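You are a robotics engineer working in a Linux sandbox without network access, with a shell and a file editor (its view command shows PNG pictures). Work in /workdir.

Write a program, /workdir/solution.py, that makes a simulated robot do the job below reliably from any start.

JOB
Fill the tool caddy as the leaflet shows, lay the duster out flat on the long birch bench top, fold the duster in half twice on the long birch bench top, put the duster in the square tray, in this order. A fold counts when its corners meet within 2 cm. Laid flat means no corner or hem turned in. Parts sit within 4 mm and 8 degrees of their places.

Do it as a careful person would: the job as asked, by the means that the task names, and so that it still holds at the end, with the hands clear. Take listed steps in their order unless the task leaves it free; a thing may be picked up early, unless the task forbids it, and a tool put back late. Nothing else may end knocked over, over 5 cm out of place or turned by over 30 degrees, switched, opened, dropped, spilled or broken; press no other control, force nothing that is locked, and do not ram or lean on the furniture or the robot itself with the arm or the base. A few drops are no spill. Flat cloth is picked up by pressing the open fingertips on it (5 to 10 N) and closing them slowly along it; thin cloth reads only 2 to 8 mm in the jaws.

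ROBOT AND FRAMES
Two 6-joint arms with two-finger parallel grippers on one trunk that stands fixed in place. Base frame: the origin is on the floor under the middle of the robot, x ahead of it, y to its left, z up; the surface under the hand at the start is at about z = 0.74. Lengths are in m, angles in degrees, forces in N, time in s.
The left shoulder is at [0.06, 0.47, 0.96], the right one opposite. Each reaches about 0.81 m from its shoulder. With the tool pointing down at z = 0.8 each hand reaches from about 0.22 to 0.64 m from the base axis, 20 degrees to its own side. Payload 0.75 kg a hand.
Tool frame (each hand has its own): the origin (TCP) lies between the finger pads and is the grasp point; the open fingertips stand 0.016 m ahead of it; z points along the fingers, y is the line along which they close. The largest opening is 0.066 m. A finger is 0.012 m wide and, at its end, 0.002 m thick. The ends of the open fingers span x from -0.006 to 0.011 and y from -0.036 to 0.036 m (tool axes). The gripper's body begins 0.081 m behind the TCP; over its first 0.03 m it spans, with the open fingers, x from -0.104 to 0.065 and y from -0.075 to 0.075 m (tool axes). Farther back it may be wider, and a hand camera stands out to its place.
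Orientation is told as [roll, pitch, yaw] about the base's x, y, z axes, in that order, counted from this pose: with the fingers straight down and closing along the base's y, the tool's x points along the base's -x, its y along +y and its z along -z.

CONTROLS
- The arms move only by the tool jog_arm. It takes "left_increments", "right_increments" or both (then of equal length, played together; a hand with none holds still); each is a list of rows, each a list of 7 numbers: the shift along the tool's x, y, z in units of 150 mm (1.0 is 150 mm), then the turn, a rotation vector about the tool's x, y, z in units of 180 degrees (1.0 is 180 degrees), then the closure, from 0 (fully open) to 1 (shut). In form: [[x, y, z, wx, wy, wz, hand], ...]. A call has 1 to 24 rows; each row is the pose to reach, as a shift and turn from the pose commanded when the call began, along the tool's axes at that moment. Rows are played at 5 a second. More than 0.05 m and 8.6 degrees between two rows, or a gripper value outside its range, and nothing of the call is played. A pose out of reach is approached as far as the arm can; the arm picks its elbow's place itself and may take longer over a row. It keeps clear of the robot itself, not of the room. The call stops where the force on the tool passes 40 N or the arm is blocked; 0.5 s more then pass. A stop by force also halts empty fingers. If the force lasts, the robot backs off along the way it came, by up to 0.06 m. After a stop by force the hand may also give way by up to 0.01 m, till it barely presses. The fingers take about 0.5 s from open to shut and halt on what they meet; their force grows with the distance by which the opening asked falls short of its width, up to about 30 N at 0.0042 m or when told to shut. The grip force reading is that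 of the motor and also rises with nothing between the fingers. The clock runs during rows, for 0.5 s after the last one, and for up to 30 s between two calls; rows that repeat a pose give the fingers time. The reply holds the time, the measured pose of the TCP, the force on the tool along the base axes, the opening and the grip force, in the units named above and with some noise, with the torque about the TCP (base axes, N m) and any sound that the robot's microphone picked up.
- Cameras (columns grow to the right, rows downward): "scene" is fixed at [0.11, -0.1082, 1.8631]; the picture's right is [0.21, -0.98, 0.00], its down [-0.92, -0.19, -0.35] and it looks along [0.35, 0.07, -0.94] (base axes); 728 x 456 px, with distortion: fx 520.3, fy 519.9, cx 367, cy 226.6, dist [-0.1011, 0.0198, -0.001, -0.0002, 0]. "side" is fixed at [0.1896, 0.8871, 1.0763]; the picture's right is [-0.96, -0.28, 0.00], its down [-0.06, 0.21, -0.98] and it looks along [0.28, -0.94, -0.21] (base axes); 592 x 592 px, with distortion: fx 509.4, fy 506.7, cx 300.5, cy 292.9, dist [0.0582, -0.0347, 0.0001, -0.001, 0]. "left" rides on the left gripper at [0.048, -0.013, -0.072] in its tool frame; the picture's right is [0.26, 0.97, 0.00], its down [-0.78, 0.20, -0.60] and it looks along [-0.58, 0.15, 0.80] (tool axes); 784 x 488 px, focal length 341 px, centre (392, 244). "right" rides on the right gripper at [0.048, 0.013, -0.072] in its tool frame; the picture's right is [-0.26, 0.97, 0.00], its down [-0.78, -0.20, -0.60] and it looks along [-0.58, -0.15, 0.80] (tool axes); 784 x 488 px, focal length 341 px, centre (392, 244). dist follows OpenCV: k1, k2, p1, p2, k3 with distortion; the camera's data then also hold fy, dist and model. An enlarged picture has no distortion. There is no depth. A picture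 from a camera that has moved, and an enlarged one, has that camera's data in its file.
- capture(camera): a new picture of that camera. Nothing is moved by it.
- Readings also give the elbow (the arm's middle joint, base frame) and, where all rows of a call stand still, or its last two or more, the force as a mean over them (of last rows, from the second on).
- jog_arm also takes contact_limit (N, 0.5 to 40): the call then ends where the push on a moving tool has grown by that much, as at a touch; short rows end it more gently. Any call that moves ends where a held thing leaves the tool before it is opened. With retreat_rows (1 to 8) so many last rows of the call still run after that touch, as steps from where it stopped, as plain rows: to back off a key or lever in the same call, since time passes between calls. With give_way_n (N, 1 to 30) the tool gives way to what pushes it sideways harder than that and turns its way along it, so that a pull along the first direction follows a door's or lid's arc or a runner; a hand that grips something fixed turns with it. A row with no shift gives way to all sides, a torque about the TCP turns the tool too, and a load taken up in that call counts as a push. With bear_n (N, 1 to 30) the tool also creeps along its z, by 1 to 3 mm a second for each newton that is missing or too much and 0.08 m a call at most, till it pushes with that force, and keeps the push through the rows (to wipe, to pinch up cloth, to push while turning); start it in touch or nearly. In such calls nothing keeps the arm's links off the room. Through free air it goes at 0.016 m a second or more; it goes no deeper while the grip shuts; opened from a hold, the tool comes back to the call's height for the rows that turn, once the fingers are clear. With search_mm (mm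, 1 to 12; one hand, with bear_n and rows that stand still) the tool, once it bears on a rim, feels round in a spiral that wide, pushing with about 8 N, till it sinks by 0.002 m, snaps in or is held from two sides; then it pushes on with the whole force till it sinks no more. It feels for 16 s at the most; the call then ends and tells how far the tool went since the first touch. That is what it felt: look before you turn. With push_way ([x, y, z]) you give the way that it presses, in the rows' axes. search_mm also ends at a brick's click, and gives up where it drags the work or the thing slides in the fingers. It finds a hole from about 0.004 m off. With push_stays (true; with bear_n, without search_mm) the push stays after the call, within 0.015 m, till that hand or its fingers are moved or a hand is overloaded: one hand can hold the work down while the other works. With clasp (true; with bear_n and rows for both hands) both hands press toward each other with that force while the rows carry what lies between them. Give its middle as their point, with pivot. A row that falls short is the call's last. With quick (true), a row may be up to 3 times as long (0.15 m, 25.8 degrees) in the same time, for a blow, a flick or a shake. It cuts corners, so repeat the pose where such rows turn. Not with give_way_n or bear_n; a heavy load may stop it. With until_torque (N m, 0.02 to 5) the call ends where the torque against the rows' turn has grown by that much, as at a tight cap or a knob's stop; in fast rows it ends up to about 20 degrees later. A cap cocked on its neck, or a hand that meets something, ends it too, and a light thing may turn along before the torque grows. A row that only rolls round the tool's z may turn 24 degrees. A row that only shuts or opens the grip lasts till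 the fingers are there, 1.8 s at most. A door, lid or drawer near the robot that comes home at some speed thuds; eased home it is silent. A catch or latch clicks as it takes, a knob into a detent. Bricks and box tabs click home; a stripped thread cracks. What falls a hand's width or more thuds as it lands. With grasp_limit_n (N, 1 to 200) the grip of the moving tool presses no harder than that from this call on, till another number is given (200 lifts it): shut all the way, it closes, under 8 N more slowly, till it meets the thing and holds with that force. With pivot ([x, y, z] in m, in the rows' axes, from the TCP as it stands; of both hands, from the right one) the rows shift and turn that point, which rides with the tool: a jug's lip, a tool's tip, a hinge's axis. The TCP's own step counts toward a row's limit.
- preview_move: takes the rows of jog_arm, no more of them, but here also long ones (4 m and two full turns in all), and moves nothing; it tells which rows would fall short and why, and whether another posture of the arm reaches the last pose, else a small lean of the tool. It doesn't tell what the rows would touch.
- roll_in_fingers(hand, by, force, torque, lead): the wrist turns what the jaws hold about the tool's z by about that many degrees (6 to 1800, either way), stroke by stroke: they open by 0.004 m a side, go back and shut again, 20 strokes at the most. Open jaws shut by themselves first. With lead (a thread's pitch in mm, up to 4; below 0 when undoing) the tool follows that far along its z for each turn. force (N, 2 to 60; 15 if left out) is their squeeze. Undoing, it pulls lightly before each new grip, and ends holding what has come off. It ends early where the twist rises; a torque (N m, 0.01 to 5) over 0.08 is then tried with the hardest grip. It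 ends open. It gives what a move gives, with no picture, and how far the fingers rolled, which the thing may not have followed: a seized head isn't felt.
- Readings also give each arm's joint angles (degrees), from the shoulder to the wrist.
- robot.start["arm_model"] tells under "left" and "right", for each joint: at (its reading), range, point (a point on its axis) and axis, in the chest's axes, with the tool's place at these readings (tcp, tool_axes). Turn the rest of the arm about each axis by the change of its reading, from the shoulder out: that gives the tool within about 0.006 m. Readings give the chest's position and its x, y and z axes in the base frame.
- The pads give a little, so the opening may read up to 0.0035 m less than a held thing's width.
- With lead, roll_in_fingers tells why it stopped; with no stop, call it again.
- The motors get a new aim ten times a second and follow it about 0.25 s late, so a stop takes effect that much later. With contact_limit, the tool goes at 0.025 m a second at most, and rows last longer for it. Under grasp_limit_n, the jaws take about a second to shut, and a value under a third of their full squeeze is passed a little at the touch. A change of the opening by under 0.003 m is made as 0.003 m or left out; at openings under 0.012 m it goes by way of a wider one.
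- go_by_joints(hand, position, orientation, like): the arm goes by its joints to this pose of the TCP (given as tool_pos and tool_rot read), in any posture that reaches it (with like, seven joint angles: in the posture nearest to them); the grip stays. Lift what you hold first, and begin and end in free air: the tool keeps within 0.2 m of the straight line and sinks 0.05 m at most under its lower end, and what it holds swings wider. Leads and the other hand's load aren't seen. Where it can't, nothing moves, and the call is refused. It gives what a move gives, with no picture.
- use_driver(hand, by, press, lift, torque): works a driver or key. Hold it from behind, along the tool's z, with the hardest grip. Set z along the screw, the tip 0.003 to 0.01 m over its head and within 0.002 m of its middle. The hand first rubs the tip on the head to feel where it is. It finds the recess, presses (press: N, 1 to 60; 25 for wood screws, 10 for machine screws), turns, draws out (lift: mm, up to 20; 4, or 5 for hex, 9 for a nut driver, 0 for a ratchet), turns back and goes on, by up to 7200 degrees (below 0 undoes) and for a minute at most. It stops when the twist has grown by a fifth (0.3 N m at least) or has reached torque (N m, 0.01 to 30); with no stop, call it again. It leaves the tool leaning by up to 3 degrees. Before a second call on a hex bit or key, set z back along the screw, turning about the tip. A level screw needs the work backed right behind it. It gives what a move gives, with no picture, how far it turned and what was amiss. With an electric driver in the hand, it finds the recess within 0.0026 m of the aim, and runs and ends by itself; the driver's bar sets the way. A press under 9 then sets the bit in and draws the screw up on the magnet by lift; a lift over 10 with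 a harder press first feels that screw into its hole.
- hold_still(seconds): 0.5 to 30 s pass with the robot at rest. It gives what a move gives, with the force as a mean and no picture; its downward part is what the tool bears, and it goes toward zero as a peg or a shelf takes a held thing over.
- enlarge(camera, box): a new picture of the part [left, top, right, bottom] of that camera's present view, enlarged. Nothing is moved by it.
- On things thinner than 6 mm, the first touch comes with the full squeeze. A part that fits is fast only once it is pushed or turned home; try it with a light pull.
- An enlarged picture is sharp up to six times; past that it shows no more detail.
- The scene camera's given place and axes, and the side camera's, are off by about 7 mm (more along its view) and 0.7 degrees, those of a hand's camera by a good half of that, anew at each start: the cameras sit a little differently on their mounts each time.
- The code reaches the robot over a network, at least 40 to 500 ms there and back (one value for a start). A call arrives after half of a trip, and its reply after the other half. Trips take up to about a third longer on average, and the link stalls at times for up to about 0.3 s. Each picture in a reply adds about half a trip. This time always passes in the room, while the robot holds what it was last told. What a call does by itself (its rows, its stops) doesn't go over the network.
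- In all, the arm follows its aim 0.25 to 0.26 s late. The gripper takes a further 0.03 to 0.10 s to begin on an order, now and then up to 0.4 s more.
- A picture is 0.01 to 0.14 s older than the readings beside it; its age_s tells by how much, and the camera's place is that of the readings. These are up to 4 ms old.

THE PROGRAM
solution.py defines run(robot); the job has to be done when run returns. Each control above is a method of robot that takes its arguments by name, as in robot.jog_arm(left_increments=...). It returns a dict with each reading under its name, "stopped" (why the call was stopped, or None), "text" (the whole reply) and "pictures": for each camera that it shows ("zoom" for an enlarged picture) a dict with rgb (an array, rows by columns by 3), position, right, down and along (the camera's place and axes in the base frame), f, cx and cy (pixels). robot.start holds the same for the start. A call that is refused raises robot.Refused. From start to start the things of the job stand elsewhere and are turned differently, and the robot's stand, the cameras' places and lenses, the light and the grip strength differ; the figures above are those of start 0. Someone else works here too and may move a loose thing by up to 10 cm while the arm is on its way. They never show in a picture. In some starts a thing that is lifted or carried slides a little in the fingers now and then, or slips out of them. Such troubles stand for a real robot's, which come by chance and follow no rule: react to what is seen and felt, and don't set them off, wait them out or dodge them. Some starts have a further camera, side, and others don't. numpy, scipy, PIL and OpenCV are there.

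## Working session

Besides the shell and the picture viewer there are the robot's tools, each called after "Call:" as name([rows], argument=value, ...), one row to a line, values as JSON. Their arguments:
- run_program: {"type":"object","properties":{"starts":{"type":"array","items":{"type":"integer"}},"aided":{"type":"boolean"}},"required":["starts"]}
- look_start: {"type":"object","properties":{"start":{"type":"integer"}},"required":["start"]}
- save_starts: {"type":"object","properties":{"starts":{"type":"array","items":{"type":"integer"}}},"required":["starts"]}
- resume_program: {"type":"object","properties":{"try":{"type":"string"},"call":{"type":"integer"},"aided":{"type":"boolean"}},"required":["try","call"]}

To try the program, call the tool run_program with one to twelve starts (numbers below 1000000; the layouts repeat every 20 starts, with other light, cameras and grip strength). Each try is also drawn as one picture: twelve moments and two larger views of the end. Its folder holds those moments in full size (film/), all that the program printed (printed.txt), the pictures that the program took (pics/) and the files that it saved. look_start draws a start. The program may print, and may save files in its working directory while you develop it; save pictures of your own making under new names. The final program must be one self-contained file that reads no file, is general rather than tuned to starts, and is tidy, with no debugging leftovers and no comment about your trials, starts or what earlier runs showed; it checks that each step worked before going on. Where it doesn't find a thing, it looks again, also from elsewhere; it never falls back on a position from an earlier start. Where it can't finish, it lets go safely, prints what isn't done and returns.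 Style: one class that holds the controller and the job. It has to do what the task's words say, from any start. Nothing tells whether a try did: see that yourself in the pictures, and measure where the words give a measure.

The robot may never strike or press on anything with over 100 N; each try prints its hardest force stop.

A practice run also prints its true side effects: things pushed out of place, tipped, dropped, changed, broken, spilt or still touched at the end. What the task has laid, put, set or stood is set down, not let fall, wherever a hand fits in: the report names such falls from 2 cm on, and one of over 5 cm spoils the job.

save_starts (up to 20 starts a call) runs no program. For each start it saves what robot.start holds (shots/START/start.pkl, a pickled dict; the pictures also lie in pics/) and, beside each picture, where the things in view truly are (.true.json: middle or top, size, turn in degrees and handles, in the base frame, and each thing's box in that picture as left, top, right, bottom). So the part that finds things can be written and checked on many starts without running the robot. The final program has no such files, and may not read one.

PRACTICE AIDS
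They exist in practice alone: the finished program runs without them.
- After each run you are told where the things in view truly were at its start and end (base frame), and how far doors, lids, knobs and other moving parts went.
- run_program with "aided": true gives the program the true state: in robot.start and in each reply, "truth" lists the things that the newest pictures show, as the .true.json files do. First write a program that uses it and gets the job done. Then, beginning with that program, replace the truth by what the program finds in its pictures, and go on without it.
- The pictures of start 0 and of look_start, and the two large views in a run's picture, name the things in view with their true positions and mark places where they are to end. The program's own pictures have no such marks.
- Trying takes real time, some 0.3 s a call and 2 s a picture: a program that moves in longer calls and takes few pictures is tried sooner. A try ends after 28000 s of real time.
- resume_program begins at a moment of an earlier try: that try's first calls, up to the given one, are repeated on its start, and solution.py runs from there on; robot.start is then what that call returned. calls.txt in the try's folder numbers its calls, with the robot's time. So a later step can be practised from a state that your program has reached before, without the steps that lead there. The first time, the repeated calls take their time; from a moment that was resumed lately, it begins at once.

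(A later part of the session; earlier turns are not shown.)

```bash
cd /workdir; ls; ls parts dev; wc -l parts/*; cat solution.py
```

```text
an1.py
an2.py
an3.py
brief.py
build.py
cl.py
det.py
dev
fl.py
fv.py
grid.py
jl.py
mont.py
parts
pics
pnp.pkl
rows.py
runs
seq.py
shots
solution.py
start0
strip.py
t1.py
t2.py
t3.py
t4.py
t5.py
t6.py
t7.py
t8.py
t9.py
tile.py
tips.py
v
w.py
dev:
__pycache__
base.py
exp.py
job.py
kin.py
off.py
offc.py
parts_022
parts_025
parts_034
parts_047
parts_069
pnp.py
u.py

parts:
00_head.py
10_motion.py
20_camera.py
30_parts.py
40_caddy.py
50_cloth_moves.py
60_flatten.py
70_fold.py
80_work.py
  227 parts/00_head.py
  273 parts/10_motion.py
  286 parts/20_camera.py
  106 parts/30_parts.py
  191 parts/40_caddy.py
  336 parts/50_cloth_moves.py
  142 parts/60_flatten.py
  113 parts/70_fold.py
   56 parts/80_work.py
 1730 total
import sys; sys.path.insert(0,'/workdir/dev')
from exp import *
def begin(s):
    s.find_tray()
    c=s.c=s.see_cloth(); s.C0=s.corners()
    on=s.on=unit(c.corners[1:3].mean(0)-c.corners[[0,3]].mean(0)); end=c.corners[1:3].mean(0); s.end=at_height(c.outline[length(c.outline-end-.006*on).argmin()],BENCH)
def P(s,point,roll,w):
    A=pointing(heading(s.on)+np.pi/2,0,np.radians(roll)); return frame(point-A@np.array([0,np.sign(-A[2,1])*(w/2+.001),FINGERTIP]),A)
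def scoop(s,roll,roll2,w0,travel,rise,more):
    on,end=s.on,s.end
    s.say('SH scoop',roll,roll2,w0,travel,rise,more); s.closure['right']=1-w0/FULL_OPENING
    s.move({'right':s.route('right',P(s,end+.01*on+.05*UP,roll,w0),.87)+[P(s,end+.01*on+.012*UP,roll,w0)]})
    rows=[s.pressing('right',P(s,end+(.01-d)*on,roll,w0),1) for d in np.linspace(0,travel,6)]
    q=end+(.01-travel)*on; f=np.linspace(0,1,12)[1:]
    rows=[*np.linspace(s.joints('right'),rows[0],5)[1:],*rows,*[s.pressing('right',P(s,q+k*rise*UP-k*more*on,roll+(roll2-roll)*k,w0*(1-k)),1-k) for k in f]]
    s.play({'right':rows+rows[-1:]*2},{'right':np.r_[[s.closure['right']]*10,1-w0*(1-f)/FULL_OPENING,1,1]},grasp_limit_n=25)
    s.shifts(f'closed {(s.fingertip("right")-end)*1000}',s.C0,on); s.hand('right','cl')
    s.pleats={'right':Record(hand='right',yaw=heading(on)+np.pi/2,tilt=np.radians(roll2)*np.cross(on,UP)*-1,trust=0)}
def grip(s,lip,width,dip,still):
    c=s.c
    plan=s.plan_pinch("right",s.edge_grip(c,*c.corners[1:3],c.sides[1]/2,lip,width,dip,still),heading(s.on)+np.pi/2,either_way=True)
    s.pinch(plan,again=False); s.shifts(f'held {lip} {width} {dip} {still}',s.C0,s.on); s.hand('right','cl')
def press(s,inset,force):
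    A=pointing(heading(s.on)); q=frame(s.end-inset*s.on-FINGERTIP*A[:,2],A); s.closure['right']=1-.012/FULL_OPENING
    s.move({'right':s.route('right',shifted(q,.05*UP),.87)+[shifted(q,.02*UP)]})
    r=s.pressing('right',q,force); s.play({'right':[*np.linspace(s.joints('right'),r,8)[1:],r,r,r]}); s.move({'right':shifted(q,.05*UP)})
def carry_over(s):
    on,C0,plan,way=s.on,s.C0,s.pleats['right'],-s.tray[:3,1]
    s.lead_cloth({"right": [s.fingertip("right") + 0.015 * on + 0.05 * UP]}, 0.02)
    plan.yaw += wrapped(heading(way) - heading(on))
    s.lead_cloth({"right": [at_height(s.tray[:3, 3] + ahead * way, BENCH + height) for ahead, height in ((-0.15, 0.06), (-0.07, 0.06), (0.01, 0.05))]}, 0.025)
    s.shifts('over',C0,on); plan.tilt=plan.tilt*.3
    s.lead_cloth({"right": [at_height(s.tray[:3, 3] + .068 * way, BENCH + .02)]}, 0.02)
    s.let_go(); c2=s.see_cloth(s.tray[:3,3]); s.shifts('free',C0,on); s.meet('end'); s.detail(c2,'end'); s.mark('end')
def lift_over(s,path):
    on,C0,plan,way=s.on,s.C0,s.pleats['right'],-s.tray[:3,1]
    p=at_height(s.fingertip('right'),BENCH)
    s.lead_cloth({"right": [p + 0.04 * UP,p+.02*on+.1*UP,p+.04*on+path[0][1]*UP]}, 0.025)
    plan.yaw += wrapped(heading(way) - heading(on))
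    s.lead_cloth({"right": [at_height(s.tray[:3, 3] + x * way, BENCH + h) for x,h in path]}, 0.02)
    s.shifts('over',C0,on); plan.tilt=plan.tilt*.3
    s.lead_cloth({"right": [at_height(s.tray[:3, 3] + .07 * way, BENCH + .02)]}, 0.02)
    s.let_go(); c2=s.see_cloth(s.tray[:3,3]); s.shifts('free',C0,on); s.meet('end'); s.detail(c2,'end'); s.mark('end')
def square(s,inset,amount,w=.06):
    c=s.see_cloth(s.tray[:3,3]); C0=s.corners(); on=s.on; back=unit(c.corners[0]-c.corners[3])
    edge=c.outline[length(c.outline-c.corners[3]-inset*back+.006*on).argmin()]
    plan=s.plan_pinch('right',Grip(edge+(.005+w/2)*on,w,0,0.,0*on),heading(on)+np.pi/2,either_way=True)
    ws=np.linspace(w,w-amount,8)
    s.rub('right',[shifted(plan.pose,on*((x-w)/2*1.4)+.004*UP) for x in ws],ws)
    c=s.see_cloth(s.tray[:3,3]); s.shifts(f'square {amount}',C0,on); s.meet('sq'); s.detail(c,'sq')
def hard(s,inset,across,width,force):
    Job.gather.__defaults__=(force,)
    plan=s.plan_pinch("right",Grip(s.end-inset*s.on,width,0),heading(s.on)+(0 if across else np.pi/2),either_way=True)
    s.pinch(plan,again=False); s.shifts(f'held {inset} {across} {width} {force}',s.C0,s.on); s.hand('right','cl')
    s.lead_cloth({"right": [s.fingertip("right") + 0.03 * UP]}, 0.02); s.shifts('lift',s.C0,s.on); s.side('up')
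    return s.opening('right')
def rel(s,tag):
    C=s.corners(); o=np.argsort(s.C0[:,2]); d=(C-C[o[0]])[o]*1000
    s.say('SH',tag,d[1:].round().astype(int).tolist(),'max',round(length(C[:,None]-C).max()*1000),'w',round(s.opening('right')*1000,1))
def corner(s,depth,width):
    c=s.c; d=s.d=unit(c.corners[1]-c.corners[3]); rel(s,'before')
    plan=s.plan_pinch("right",Grip(c.corners[1]-depth*d,width,0),heading(d),either_way=True)
    s.pinch(plan,again=False); rel(s,'held'); 
    return plan
def main(s):
    k=s.variant(); begin(s); s.sides=True
    plan=corner(s,.022,.06); d=s.d; p=at_height(s.fingertip('right'),BENCH); T=at_height(s.tray[:3,3],BENCH); D=unit(-s.tray[:3,0]-s.tray[:3,1]); way=-s.tray[:3,1]
    def go(tag,*pts,face=None):
        if face is not None: plan.yaw+=wrapped(heading(face)-heading(s.d)); s.d=face
        s.lead_cloth({'right':list(pts)},.022); tag in 'bc' and s.snap(tag); tag in 'bc' and rel(s,tag)
    h=(.1,.14,.165)[k]
    go('lift',p+.01*d+.04*UP,p+.03*way+h*UP)
    go('a',T-.15*D+h*UP,face=way)
    go('b',T-.08*D+h*UP,T-.02*D+h*UP,face=D)
    go('c',T+.035*D+min(h,.115)*UP,T+.07*D+.065*UP,T+.09*D+.02*UP)
    s.let_go(); c2=s.see_cloth(s.tray[:3,3]); rel(s,'free'); s.meet('end'); s.detail(c2,'end')
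def run(robot): auto(robot,'045_*','046_*','037_*','036_*').go(main)
```

```bash
cd /workdir; cat parts/00_head.py parts/10_motion.py
```

```text
"""Fill the tool caddy, then flatten the duster, fold it twice and put it in the tray.

Lengths are in metres, angles in radians unless a name says otherwise, and poses are
4 x 4 matrices in the base frame.
"""
from collections import namedtuple
from itertools import permutations, product
from types import SimpleNamespace as Record

import cv2
import numpy as np
from scipy import ndimage
from scipy.optimize import least_squares
from scipy.spatial.transform import Rotation

# The robot.
HANDS = ("left", "right")
SIDE = {"left": -1.0, "right": 1.0}
DEGREE = np.pi / 180
UP = np.array([0.0, 0.0, 1.0])
FINGERS_DOWN = np.diag([-1.0, 1.0, -1.0])
FLANGE = np.array([[0.0, 0.0, 1.0], [0.0, 1.0, 0.0], [-1.0, 0.0, 0.0]])
JOINT_LOW = DEGREE * np.array([-165, -95, 34, -100, 20, -168])
JOINT_HIGH = DEGREE * np.array([165, 64, 165, 100, 120, 168])
JOINT_PLAY = DEGREE * np.array([[-0.3, -0.75, -0.4, -0.14, -0.14, -0.14],
                                [0.3, 0.5, 0.3, 0.14, 0.14, 0.14]])
JOINT_GIVE = 0.42 * DEGREE
PARKED = DEGREE * np.array([80, -20, 115, 0, 85, 0])
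STAND = (0.2, 0.85)
REACH = 0.768
FULL_OPENING = 0.066
FINGERTIP = 0.016
HAND_CAMERA = np.array([0.048, 0.0, -0.072])

# The bench and the things on it.
BENCH = 0.74
BOARD = np.array([0.30, 0.25, 0.009])
CADDY = np.array([0.092, 0.172, 0.034])
BOARD_TOP = BENCH + BOARD[2]
CADDY_TOP = BOARD_TOP + CADDY[2]
TRAY = np.array([0.23, 0.23, 0.025])
WOOD = np.array([0.28, -0.42])
GREY = np.array([-0.03, 0.05])
# The caddy's holes as the leaflet shows them from above, and the coloured rings round them.
HOLES = {
    "red tube": (0.023, -0.056), "blue tube": (0.023, 0.0), "black tube": (0.023, 0.056),
    "yellow tube": (-0.023, 0.056), "dropper": (-0.023, 0.0), "punch": (-0.023, -0.056),
}
RINGS = {
    "red tube": (0.01685, (0.90, 0.46)), "blue tube": (0.01685, (-0.96, 1.13)),
    "black tube": (0.01685, (-0.27, 0.46)), "yellow tube": (0.01685, (-0.07, -0.77)),
    "punch": (0.01285, (-1.04, 0.31)),
}
# The parts, in the leaflet's order. Each is a profile of (height, half width, material up to there).
PARTS = {colour + " tube": [(0, 0.012, colour), (0.001, 0.013, colour), (0.032, 0.013, colour),
                            (0.049, 0.013, "white"), (0.067, 0.0133, colour), (0.068, 0.0124, colour),
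                            (0.068, 0, colour)] for colour in ("red", "blue", "black", "yellow")}
PARTS["dropper"] = [(0, 0.0105, "cream"), (0.0015, 0.012, "cream"), (0.0505, 0.012, "cream"),
                    (0.052, 0.0105, "cream"), (0.052, 0.0075, "cream"), (0.0615, 0.0075, "white"),
                    (0.066, 0.0032, "white"), (0.08, 0.0016, "white"), (0.08, 0, "white")]
PARTS["punch"] = [(0, 0.0078, "teal"), (0.0012, 0.009, "teal"), (0.0505, 0.009, "teal"),
                  (0.0595, 0.004, "teal"), (0.0595, 0.002, "teal"), (0.084, 0.002, "steel"),
                  (0.084, 0, "steel")]
# Materials: their tint, how pale it may look, and the range of their brightness (see shades).
MATERIALS = {
    "red": (1.15, 0.05, 0.4, 3.8, 5.2), "blue": (-0.68, 0.72, 0.5, 4.0, 5.3),
    "yellow": (0.22, -1.22, 0.55, 4.0, 5.3), "teal": (-0.82, -0.03, 0.5, 4.0, 5.1),
    "black": (0.02, 0.01, 0, 3.0, 4.2), "white": (0.02, -0.04, 0, 5.15, 6.0),
    "cream": (0.09, -0.34, 0.85, 4.6, 5.5), "steel": (0.01, -0.04, 0, 4.2, 5.1),
}
HOLE_DEPTH = 0.024
GRIP_HEIGHT = 0.05
DUSTER = 0.30
MOST_LAYS = 16
MOST_ROUNDS = 2
STEPS = ["fill the caddy", "lay the duster flat", "fold it once", "fold it again", "put it in the tray"]
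CORNERS = np.array([(-1, 1, 0), (-1, -1, 0), (1, -1, 0), (1, 1, 0)])

# A place to pinch cloth: the opening, the degrees that the pleat may be off, how sure it is to be a
# corner, the slope by which the fingertip on that side is to stand lower than the other, and the way
# toward the fingertip that is to stand still while the jaws close.
Grip = namedtuple("Grip", "point width leeway trust dip still", defaults=(0.0, np.zeros(3), np.zeros(3)))


def turn(vector):
    """The rotation matrix of a rotation vector."""
    return cv2.Rodrigues(np.array(vector, float))[0]


def turn_of(axes):
    """The rotation vector of a rotation matrix."""
    return Rotation.from_matrix(axes).as_rotvec()


def frame(position=(0, 0, 0), axes=np.eye(3)):
    pose = np.eye(4)
    pose[:3, :3], pose[:3, 3] = axes, position
    return pose


def nudge(six):
    """The pose made of a shift and a rotation vector."""
    return frame(six[:3], turn(six[3:]))


def difference(start, end):
    """The shift and rotation vector from one pose to another, in the axes of the first."""
    step = np.linalg.inv(start) @ end
    return np.r_[step[:3, 3], turn_of(step[:3, :3])]


def carry(pose, points):
    return np.asarray(points) @ pose[:3, :3].T + pose[:3, 3]


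def shifted(pose, shift):
    return frame(pose[:3, 3] + shift, pose[:3, :3])


def at_height(point, height):
    return np.array([point[0], point[1], height])


def pointing(yaw=0.0, lean=0.0, roll=0.0):
    """Tool axes with the fingers down, leaning toward the heading yaw."""
    return turn([0, 0, yaw]) @ turn([0, -lean, 0]) @ turn([roll, 0, 0]) @ FINGERS_DOWN


def length(vectors):
    return np.linalg.norm(vectors, axis=-1)


def unit(vectors):
    return vectors / np.maximum(length(vectors), 1e-12)[..., None]


def heading(vector):
    return np.arctan2(vector[1], vector[0])


def wrapped(angle):
    return (angle + np.pi) % (2 * np.pi) - np.pi


def spin(angle):
    return frame(axes=turn(angle * UP))


def circle(count):
    angles = np.arange(count) * 2 * np.pi / count
    return np.c_[np.cos(angles), np.sin(angles), np.zeros(count)]


def shades(rgb, blur=0.7):
    """Per pixel: log red over green, log blue over green, and log brightness."""
    logs = np.log(cv2.GaussianBlur(rgb.astype(np.float32), (0, 0), blur) + 10)
    red, green, blue = cv2.split(logs)
    return cv2.merge([red - green, blue - green, (red + green + blue) / 3])


def likeness(colours, materials):
    """From 0 to 1, how well shades fit rows of the table of materials."""
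    materials = np.asarray(materials)
    tint, bright = materials[..., :2], colours[..., 2]
    share = np.clip((colours[..., :2] * tint).sum(-1) / (tint ** 2).sum(-1), materials[..., 2], 1.15)
    hue = length(colours[..., :2] - share[..., None] * tint) / (0.11 + 0.08 * length(tint))
    light = (bright - np.clip(bright, materials[..., 3], materials[..., 4])) / 0.25
    return np.nan_to_num(np.exp(-(hue ** 2 + light ** 2) / 2))


def project(view, points, pose=None):
    """The pixels of points in a view, whose camera may be given another pose."""
    pose = view.pose if pose is None else pose
    local = (np.asarray(points) - pose[:3, 3]) @ pose[:3, :3]
    plane = local[..., :2] / np.maximum(local[..., 2:], 1e-3)
    if view.bend is not None:
        square = np.minimum((plane ** 2).sum(-1, keepdims=True), 2.0)
        plane = plane * (1 + view.bend[0] * square + view.bend[1] * square ** 2)
    return plane * view.focal + view.centre


def sample(image, pixels):
    """The image's values at pixels, NaN outside it."""
    count = pixels.size // 2
    grid = np.resize(pixels.astype(np.float32), (count // 1000 + 1, 1000, 2))
    values = cv2.remap(image, grid, None, cv2.INTER_LINEAR, borderValue=(np.nan,) * 4)
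    return values.reshape(-1, *image.shape[2:])[:count].reshape(pixels.shape[:-1] + image.shape[2:])


def ground(low, high, height, cell):
    """A grid of points on a level plane; rows go along x and columns along y."""
    x, y = np.meshgrid(np.arange(low[0], high[0], cell), np.arange(low[1], high[1], cell),
                       indexing="ij")
    return np.dstack([x, y, np.full_like(x, height)])


def annulus(inner, outer, cell):
    """A filter kernel that averages between two radii."""
    reach = int(0.026 / cell)
    radius = np.hypot(*np.mgrid[-reach:reach + 1, -reach:reach + 1]) * cell
    kernel = ((radius >= inner) & (radius <= outer)).astype(np.float32)
    return kernel / kernel.sum()


def mesh(profile):
    """The facets of a part, and each facet's four borders, which run anticlockwise round it."""
    rims = [(0, 0, profile[0][2])]
    for height, radius, material in profile:
        pieces = 1 + int((height - rims[-1][0]) / 0.007)
        rims += [(*rim, material) for rim in np.linspace(rims[-1][:2], (height, radius), pieces + 1)[1:]]
    spokes = circle(24)
    square = np.minimum(1 / np.abs(spokes).max(1, keepdims=True), 1.34)
    corners = np.array([spokes * radius * (square if material == "cream" and radius > 0.01 else 1)
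                        + height * UP for height, radius, material in rims])
    onward = np.roll(corners, -1, 1)
    starts = np.array([corners[:-1], onward[:-1], onward[1:], corners[1:]]).reshape(4, -1, 3)
    index = np.arange(starts.shape[1]).reshape(-1, 24)
    beyond = np.array([np.r_[index[:1], index[:-1]], np.roll(index, -1, 1),
                       np.r_[index[1:], index[-1:]], np.roll(index, 1, 1)]).ravel()
    middles, normals = starts.mean(0), np.cross(starts[2] - starts[0], starts[3] - starts[1])
    own = np.tile(index.ravel(), 4)
    materials = np.repeat([MATERIALS[material] for *_, material in rims[1:]], 24, 0)
    return Record(height=profile[-1][0], radius=profile[1][1], middles=middles, normals=normals,
                  own=own, beyond=beyond, materials=materials[own],
                  differ=(materials[own] != materials[beyond]).any(1),
                  convex=((middles[beyond] - middles[own]) * normals[own]).sum(1) < 1e-12,
                  ends=np.stack([starts, np.roll(starts, -1, 0)], 2).reshape(-1, 2, 3))

class Job:
    """The arms' controller and the job. A step that cannot be done raises RuntimeError."""

    def __init__(self, robot):
        self.robot = robot
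        self.state = robot.start
        self.links = {hand: self.measure_links(hand) for hand in HANDS}
        self.offsets = {hand: np.zeros(6) for hand in HANDS}
        self.lead = {hand: np.zeros(6) for hand in HANDS}
        self.closure = {hand: 0.0 for hand in HANDS}
        self.mounts = {camera: np.zeros(6) for camera in HANDS + ("scene",)}
        self.casts = {camera: np.zeros(3, np.float32) for camera in self.mounts}
        self.scene = None
        self.scene = self.view("scene", robot.start["pictures"]["scene"])
        self.sightings = []
        self.caddy = self.board = self.tray = self.origin = None
        self.parts, self.undone = {}, list(STEPS)
        self.pleats, self.released, self.smoothed, self.misses = {}, [], [], 0
        self.chance = np.random.default_rng(1)
        self.shapes = {name: mesh(profile) for name, profile in PARTS.items()}

    # ---- Kinematics ----

    def measure_links(self, hand):
        model = self.robot.start["arm_model"][hand]
        shoulder, elbow, wrist = np.array(model["point"])[[1, 3, 5]]
        upper = elbow - shoulder
        outward = upper @ turn([0, 0, SIDE[hand] * model["at"][0] * DEGREE])[:, 0]
        return Record(shoulder=shoulder + self.state["chest position"], upper=length(upper),
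                      crook=np.arctan2(outward, upper[2]) - model["at"][1] * DEGREE,
                      fore=length(wrist - elbow), hand=length(model["tcp"] - wrist))

    def forward(self, hand, joints):
        """The tool's pose at six joint angles."""
        links, side = self.links[hand], SIDE[hand]
        waist = turn([0, 0, side * joints[0]])
        fore = waist @ turn([0, joints[1] + joints[2] - np.pi / 2, 0])
        axes = (fore @ turn([side * joints[3], 0, 0]) @ turn([0, joints[4], 0])
                @ turn([side * joints[5], 0, 0]) @ FLANGE)
        upper = waist @ turn([0, joints[1] + links.crook, 0]) @ UP
        return frame(links.shoulder + links.upper * upper + links.fore * fore[:, 0]
                     + links.hand * axes[:, 2], axes)

    def inverse(self, hand, pose):
        """The joint angles for a tool pose; out of reach, the arm is stretched toward it."""
        links, side = self.links[hand], SIDE[hand]
        wrist = pose[:3, 3] - links.hand * pose[:3, 2] - links.shoulder
        cosine = (wrist @ wrist - links.upper ** 2 - links.fore ** 2) / (2 * links.upper * links.fore)
        bend = np.arccos(np.clip(cosine, -1, 1))
        raised = np.arctan2(length(wrist[:2]), wrist[2]) - np.arctan2(
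            links.fore * np.sin(bend), links.upper + links.fore * np.cos(bend))
        fore = turn([0, 0, heading(wrist)]) @ turn([0, raised + bend - np.pi / 2, 0])
        rest = fore.T @ pose[:3, :3] @ FLANGE.T
        return np.array([side * heading(wrist), raised - links.crook, bend + links.crook,
                         side * np.arctan2(rest[1, 0], -rest[2, 0]),
                         np.arccos(np.clip(rest[0, 0], -1, 1)),
                         side * np.arctan2(rest[0, 1], rest[0, 2])])

    def slack(self, hand, *poses):
        """How far the joints stay from their limits at these poses; negative if out of reach."""
        joints = np.array([self.inverse(hand, pose) for pose in poses])
        return min((joints - JOINT_LOW).min(), (JOINT_HIGH - joints).min())

    def read_joints(self, hand):
        angles = Rotation.from_euler("xyz", self.state[hand + "_tool_rot"], degrees=True)
        return self.inverse(hand, frame(self.state[hand + "_tool_pos"],
                                        angles.as_matrix() @ FINGERS_DOWN))

    def joints(self, hand):
        return self.read_joints(hand) + self.offsets[hand]

    def pose(self, hand):
        """Where the tool truly is, as far as the calibration tells."""
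        return self.forward(hand, self.joints(hand))

    def opening(self, hand):
        return self.state[hand + "_gripper_width"]

    # ---- Motion ----

    def call(self, control, **arguments):
        reply = getattr(self.robot, control)(**arguments)
        if "left_tool_pos" in reply:
            self.state = reply
        return reply

    def play(self, courses, closures=None, **options):
        """Play rows of joint angles for one or both hands; tells why they were stopped, if so.

        Friction leaves each joint behind its command, so the command is kept ahead by that play.
        """
        courses = {hand: np.c_[course, np.broadcast_to((closures or self.closure)[hand], len(course))]
                   for hand, course in courses.items()}
        while all(map(len, courses.values())):
            rows, aims = {}, {}
            for hand, course in self.subdivide(courses).items():
                last, lead, wanted = self.joints(hand), self.lead[hand], self.lead[hand]
                start = self.forward(hand, last + lead - self.offsets[hand])
                rows[hand + "_increments"], courses[hand] = [], course[24:]
                for joints, grip in zip(course[:24, :6], course[:24, 6]):
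                    wanted = np.clip(wanted + 3 * (joints - last), np.minimum(wanted, JOINT_PLAY[0]),
                                     np.maximum(wanted, JOINT_PLAY[1]))
                    lead = lead + np.clip(wanted - lead, -0.7 * DEGREE, 0.7 * DEGREE)
                    step = difference(start, self.forward(hand, joints + lead - self.offsets[hand]))
                    rows[hand + "_increments"].append(
                        np.r_[step[:3] / 0.15, step[3:] / np.pi, grip].tolist())
                    last, aims[hand] = joints, (joints + lead, float(grip))
            stopped = self.call("jog_arm", **rows, **options)["stopped"]
            for hand, (aim, grip) in aims.items():
                self.lead[hand] = np.clip(aim - self.joints(hand), *JOINT_PLAY) * (not stopped)
                self.lead[hand][1:3] = self.strain(hand)
                self.closure[hand] = grip
            if stopped:
                return stopped
        return None

    def subdivide(self, courses):
        """Put rows in between wherever a course would step farther than a row may."""
        courses = {hand: np.vstack([np.r_[self.joints(hand), course[0, 6]], course])
                   for hand, course in courses.items()}
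        count = len(next(iter(courses.values())))
        pieces = [max(self.rows_needed(hand, np.linspace(*course[row:row + 2, :6], 3), 0.036, 6.4)
                      for hand, course in courses.items()) for row in range(count - 1)]
        times = [row + piece / many for row, many in enumerate(pieces) for piece in range(1, many + 1)]
        return {hand: np.array([np.interp(times, range(count), column) for column in course.T]).T
                for hand, course in courses.items()}

    def strain(self, hand):
        """How far the shoulder's and elbow's commands lead the joints, judged by the force."""
        links, joints = self.links[hand], self.joints(hand)
        waist = turn([0, 0, SIDE[hand] * joints[0]])
        elbow = links.shoulder + links.upper * waist @ turn([0, joints[1] + links.crook, 0]) @ UP
        levers = carry(self.pose(hand), -links.hand * UP) - [links.shoulder, elbow]
        return -JOINT_GIVE * np.cross(levers, self.state[hand + "_wrist_force"]) @ waist[:, 1]

    def eased(self, hand, pose, pivot=0.0, margin=-0.04):
        """The pose, tilted outward about a point of the tool's axis until it is within reach."""
        point = carry(pose, pivot * UP)
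        outward = unit(at_height(point - self.links[hand].shoulder, 0))
        best = (-np.inf, pose)
        for tilt in range(80):
            axes = turn(np.cross(outward, UP) * tilt * DEGREE) @ pose[:3, :3]
            tilted = frame(point - pivot * axes[:, 2], axes)
            slack = self.slack(hand, tilted)
            if slack > best[0]:
                best = (slack, tilted)
            if slack > margin:
                break
        if self.inverse(hand, best[1])[2] < JOINT_LOW[2] - 0.08:
            return self.eased(hand, shifted(pose, -0.01 * outward), pivot, margin)
        return best[1]

    def between(self, hand, start, end, fractions):
        """Joint rows along a straight line, turning the way that the wrist can follow."""
        change = self.inverse(hand, end) - self.inverse(hand, start)
        spin = SIDE[hand] * (change[0] - change[5]) * UP
        tilt = turn_of(turn(-spin) @ end[:3, :3] @ start[:3, :3].T)
        margin = min(-0.04, self.slack(hand, start, end) - 0.01)
        poses = [frame(start[:3, 3] + part * (end[:3, 3] - start[:3, 3]),
                       turn(part * spin) @ turn(part * tilt) @ start[:3, :3]) for part in fractions]
        return [self.inverse(hand, self.eased(hand, pose, margin=margin)) for pose in poses]

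    def rows_needed(self, hand, course, stride, degrees=5.5):
        poses = [self.forward(hand, joints) for joints in course]
        steps = np.array([difference(a, b) for a, b in zip(poses, poses[1:])])
        size = max(length(steps[:, :3]).max() / stride, length(steps[:, 3:]).max() / DEGREE / degrees)
        return max(1, int(np.ceil(size * len(steps) - 0.01)))

    def move(self, paths, stride=0.031, **options):
        """Take hands through their waypoints together, in straight lines."""
        paths = {hand: [self.pose(hand)] + list(np.reshape(path, (-1, 4, 4)))
                 for hand, path in paths.items()}
        courses = {hand: [] for hand in paths}
        legs = len(next(iter(paths.values()))) - 1
        for leg in range(legs):
            ends = {hand: path[leg:leg + 2] for hand, path in paths.items()}
            count = max(self.rows_needed(hand, self.between(hand, *pair, np.linspace(0, 1, 7)), stride)
                        for hand, pair in ends.items())
            fractions = np.arange(1, count + 1) / count
            if leg == 0 and count > 2:
                fractions = np.r_[0.35 / count, fractions]
            if leg == legs - 1 and count > 1:
                fractions = np.r_[fractions[:-1], 1 - 0.3 / count, 1, 1]
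            for hand, pair in ends.items():
                courses[hand] += self.between(hand, *pair, fractions)
        return self.play(courses, **options)

    def settle(self, goals, tolerance=0.003, tries=3):
        """Correct small misses until the hands rest at their goals; tells the miss that is left."""
        for left in range(tries, -1, -1):
            misses = {hand: difference(goal, self.pose(hand)) for hand, goal in goals.items()}
            misses = {hand: np.hypot(length(miss[:3]), 0.05 * length(miss[3:]))
                      for hand, miss in misses.items()}
            off = {hand: goals[hand] for hand in goals if misses[hand] > tolerance}
            if not off or not left:
                return max(misses.values())
            self.move(off)

    def trim(self, hand, spot, target, tolerance=0.001, tries=5):
        """Swing the wrist, which has the least play, until a spot of the tool is over a target."""
        for _ in range(tries):
            pose = self.pose(hand)
            miss = at_height(target - carry(pose, spot), 0)
            if length(miss) < tolerance:
                return
            wrist = carry(pose, -self.links[hand].hand * UP)
            lever = carry(pose, spot) - wrist
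            swing = turn(0.7 * np.cross(UP, miss) / lever[2])
            self.move({hand: frame(wrist + swing @ (pose[:3, 3] - wrist), swing @ pose[:3, :3])})

    def creep(self, hand, spot, shift):
        """Shift a spot of the tool a little; sideways by swinging the wrist, which has least play."""
        pose = self.pose(hand)
        point = carry(pose, spot)
        lever = point - carry(pose, -self.links[hand].hand * UP)
        swing = turn(np.cross(UP, shift) / min(lever[2], -0.15))
        axes = swing @ pose[:3, :3]
        step = difference(pose, frame(point + shift - axes @ spot, axes))
        count = 1 + int(length(shift) / 0.003)
        return self.call("jog_arm", **{hand + "_increments": [
            [*map(float, np.r_[step[:3] / 0.15, step[3:] / np.pi] * row / count), self.closure[hand]]
            for row in range(1, count + 1)]})["stopped"]

    def lower(self, hand, spot, target, tolerance, gate=0.0):
        """Lower a spot of the tool to a target in small steps; tells how far above it that ended.

        The spot is kept over the target, and passes the height `gate` only once it is well so.
        It ends early where the arm no longer follows, which means a light touch.
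        """
        lag, waits = 0.0, 0
        miss = target - carry(self.pose(hand), spot)
        for _ in range(36):
            height, aside = -miss[2], at_height(miss, 0)
            if height < 0.0015 or lag > (0.004 if self.strain(hand)[0] > 1.6 * DEGREE else 0.012):
                break
            down = min(np.clip(0.5 * abs(height - gate), 0.003, 0.012), height + 0.001)
            if height < gate - 0.003:
                aside *= length(aside) > 0.002
            elif height < gate + 0.006 and length(aside) > tolerance and waits < 5:
                down, waits = 0.0005, waits + 1
            if self.creep(hand, spot, 0.7 * aside - down * UP):
                break
            miss = target - carry(self.pose(hand), spot)
            lag = max(0.0, lag + down - (height + miss[2])) * (self.strain(hand)[0] > 0.4 * DEGREE)
        self.lead[hand][1:3] = self.strain(hand)
        return -miss[2]

    def set_opening(self, hands, width, rows=2, **options):
        for_all = np.full(rows, 1 - width / FULL_OPENING)
        return self.play({hand: [self.joints(hand)] * rows for hand in hands},
                         {hand: for_all for hand in hands}, **options)

    def route(self, hand, goal, height):
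        """Waypoints up to a safe height, across and down."""
        here = self.pose(hand)
        return [self.eased(hand, shifted(pose, UP * max(0, height - pose[2, 3])))
                for pose in (here, goal)] + [goal]

    def travel(self, goals, height=0.93, tolerance=0.004):
        """Bring hands to their goals over the top of everything on the bench."""
        stopped = self.move({hand: self.route(hand, goal, height) for hand, goal in goals.items()})
        if not stopped:
            self.settle(goals, tolerance)
        return stopped

    def park(self, *hands):
        """Take hands back over the robot's own stand, out of the scene camera's way."""
        goals = {hand: self.forward(hand, PARKED) for hand in hands}
        goals = {hand: goal for hand, goal in goals.items()
                 if length(goal[:3, 3] - self.pose(hand)[:3, 3]) > 0.03}
        if goals:
            self.travel(goals, 0.97, 0.03)
```

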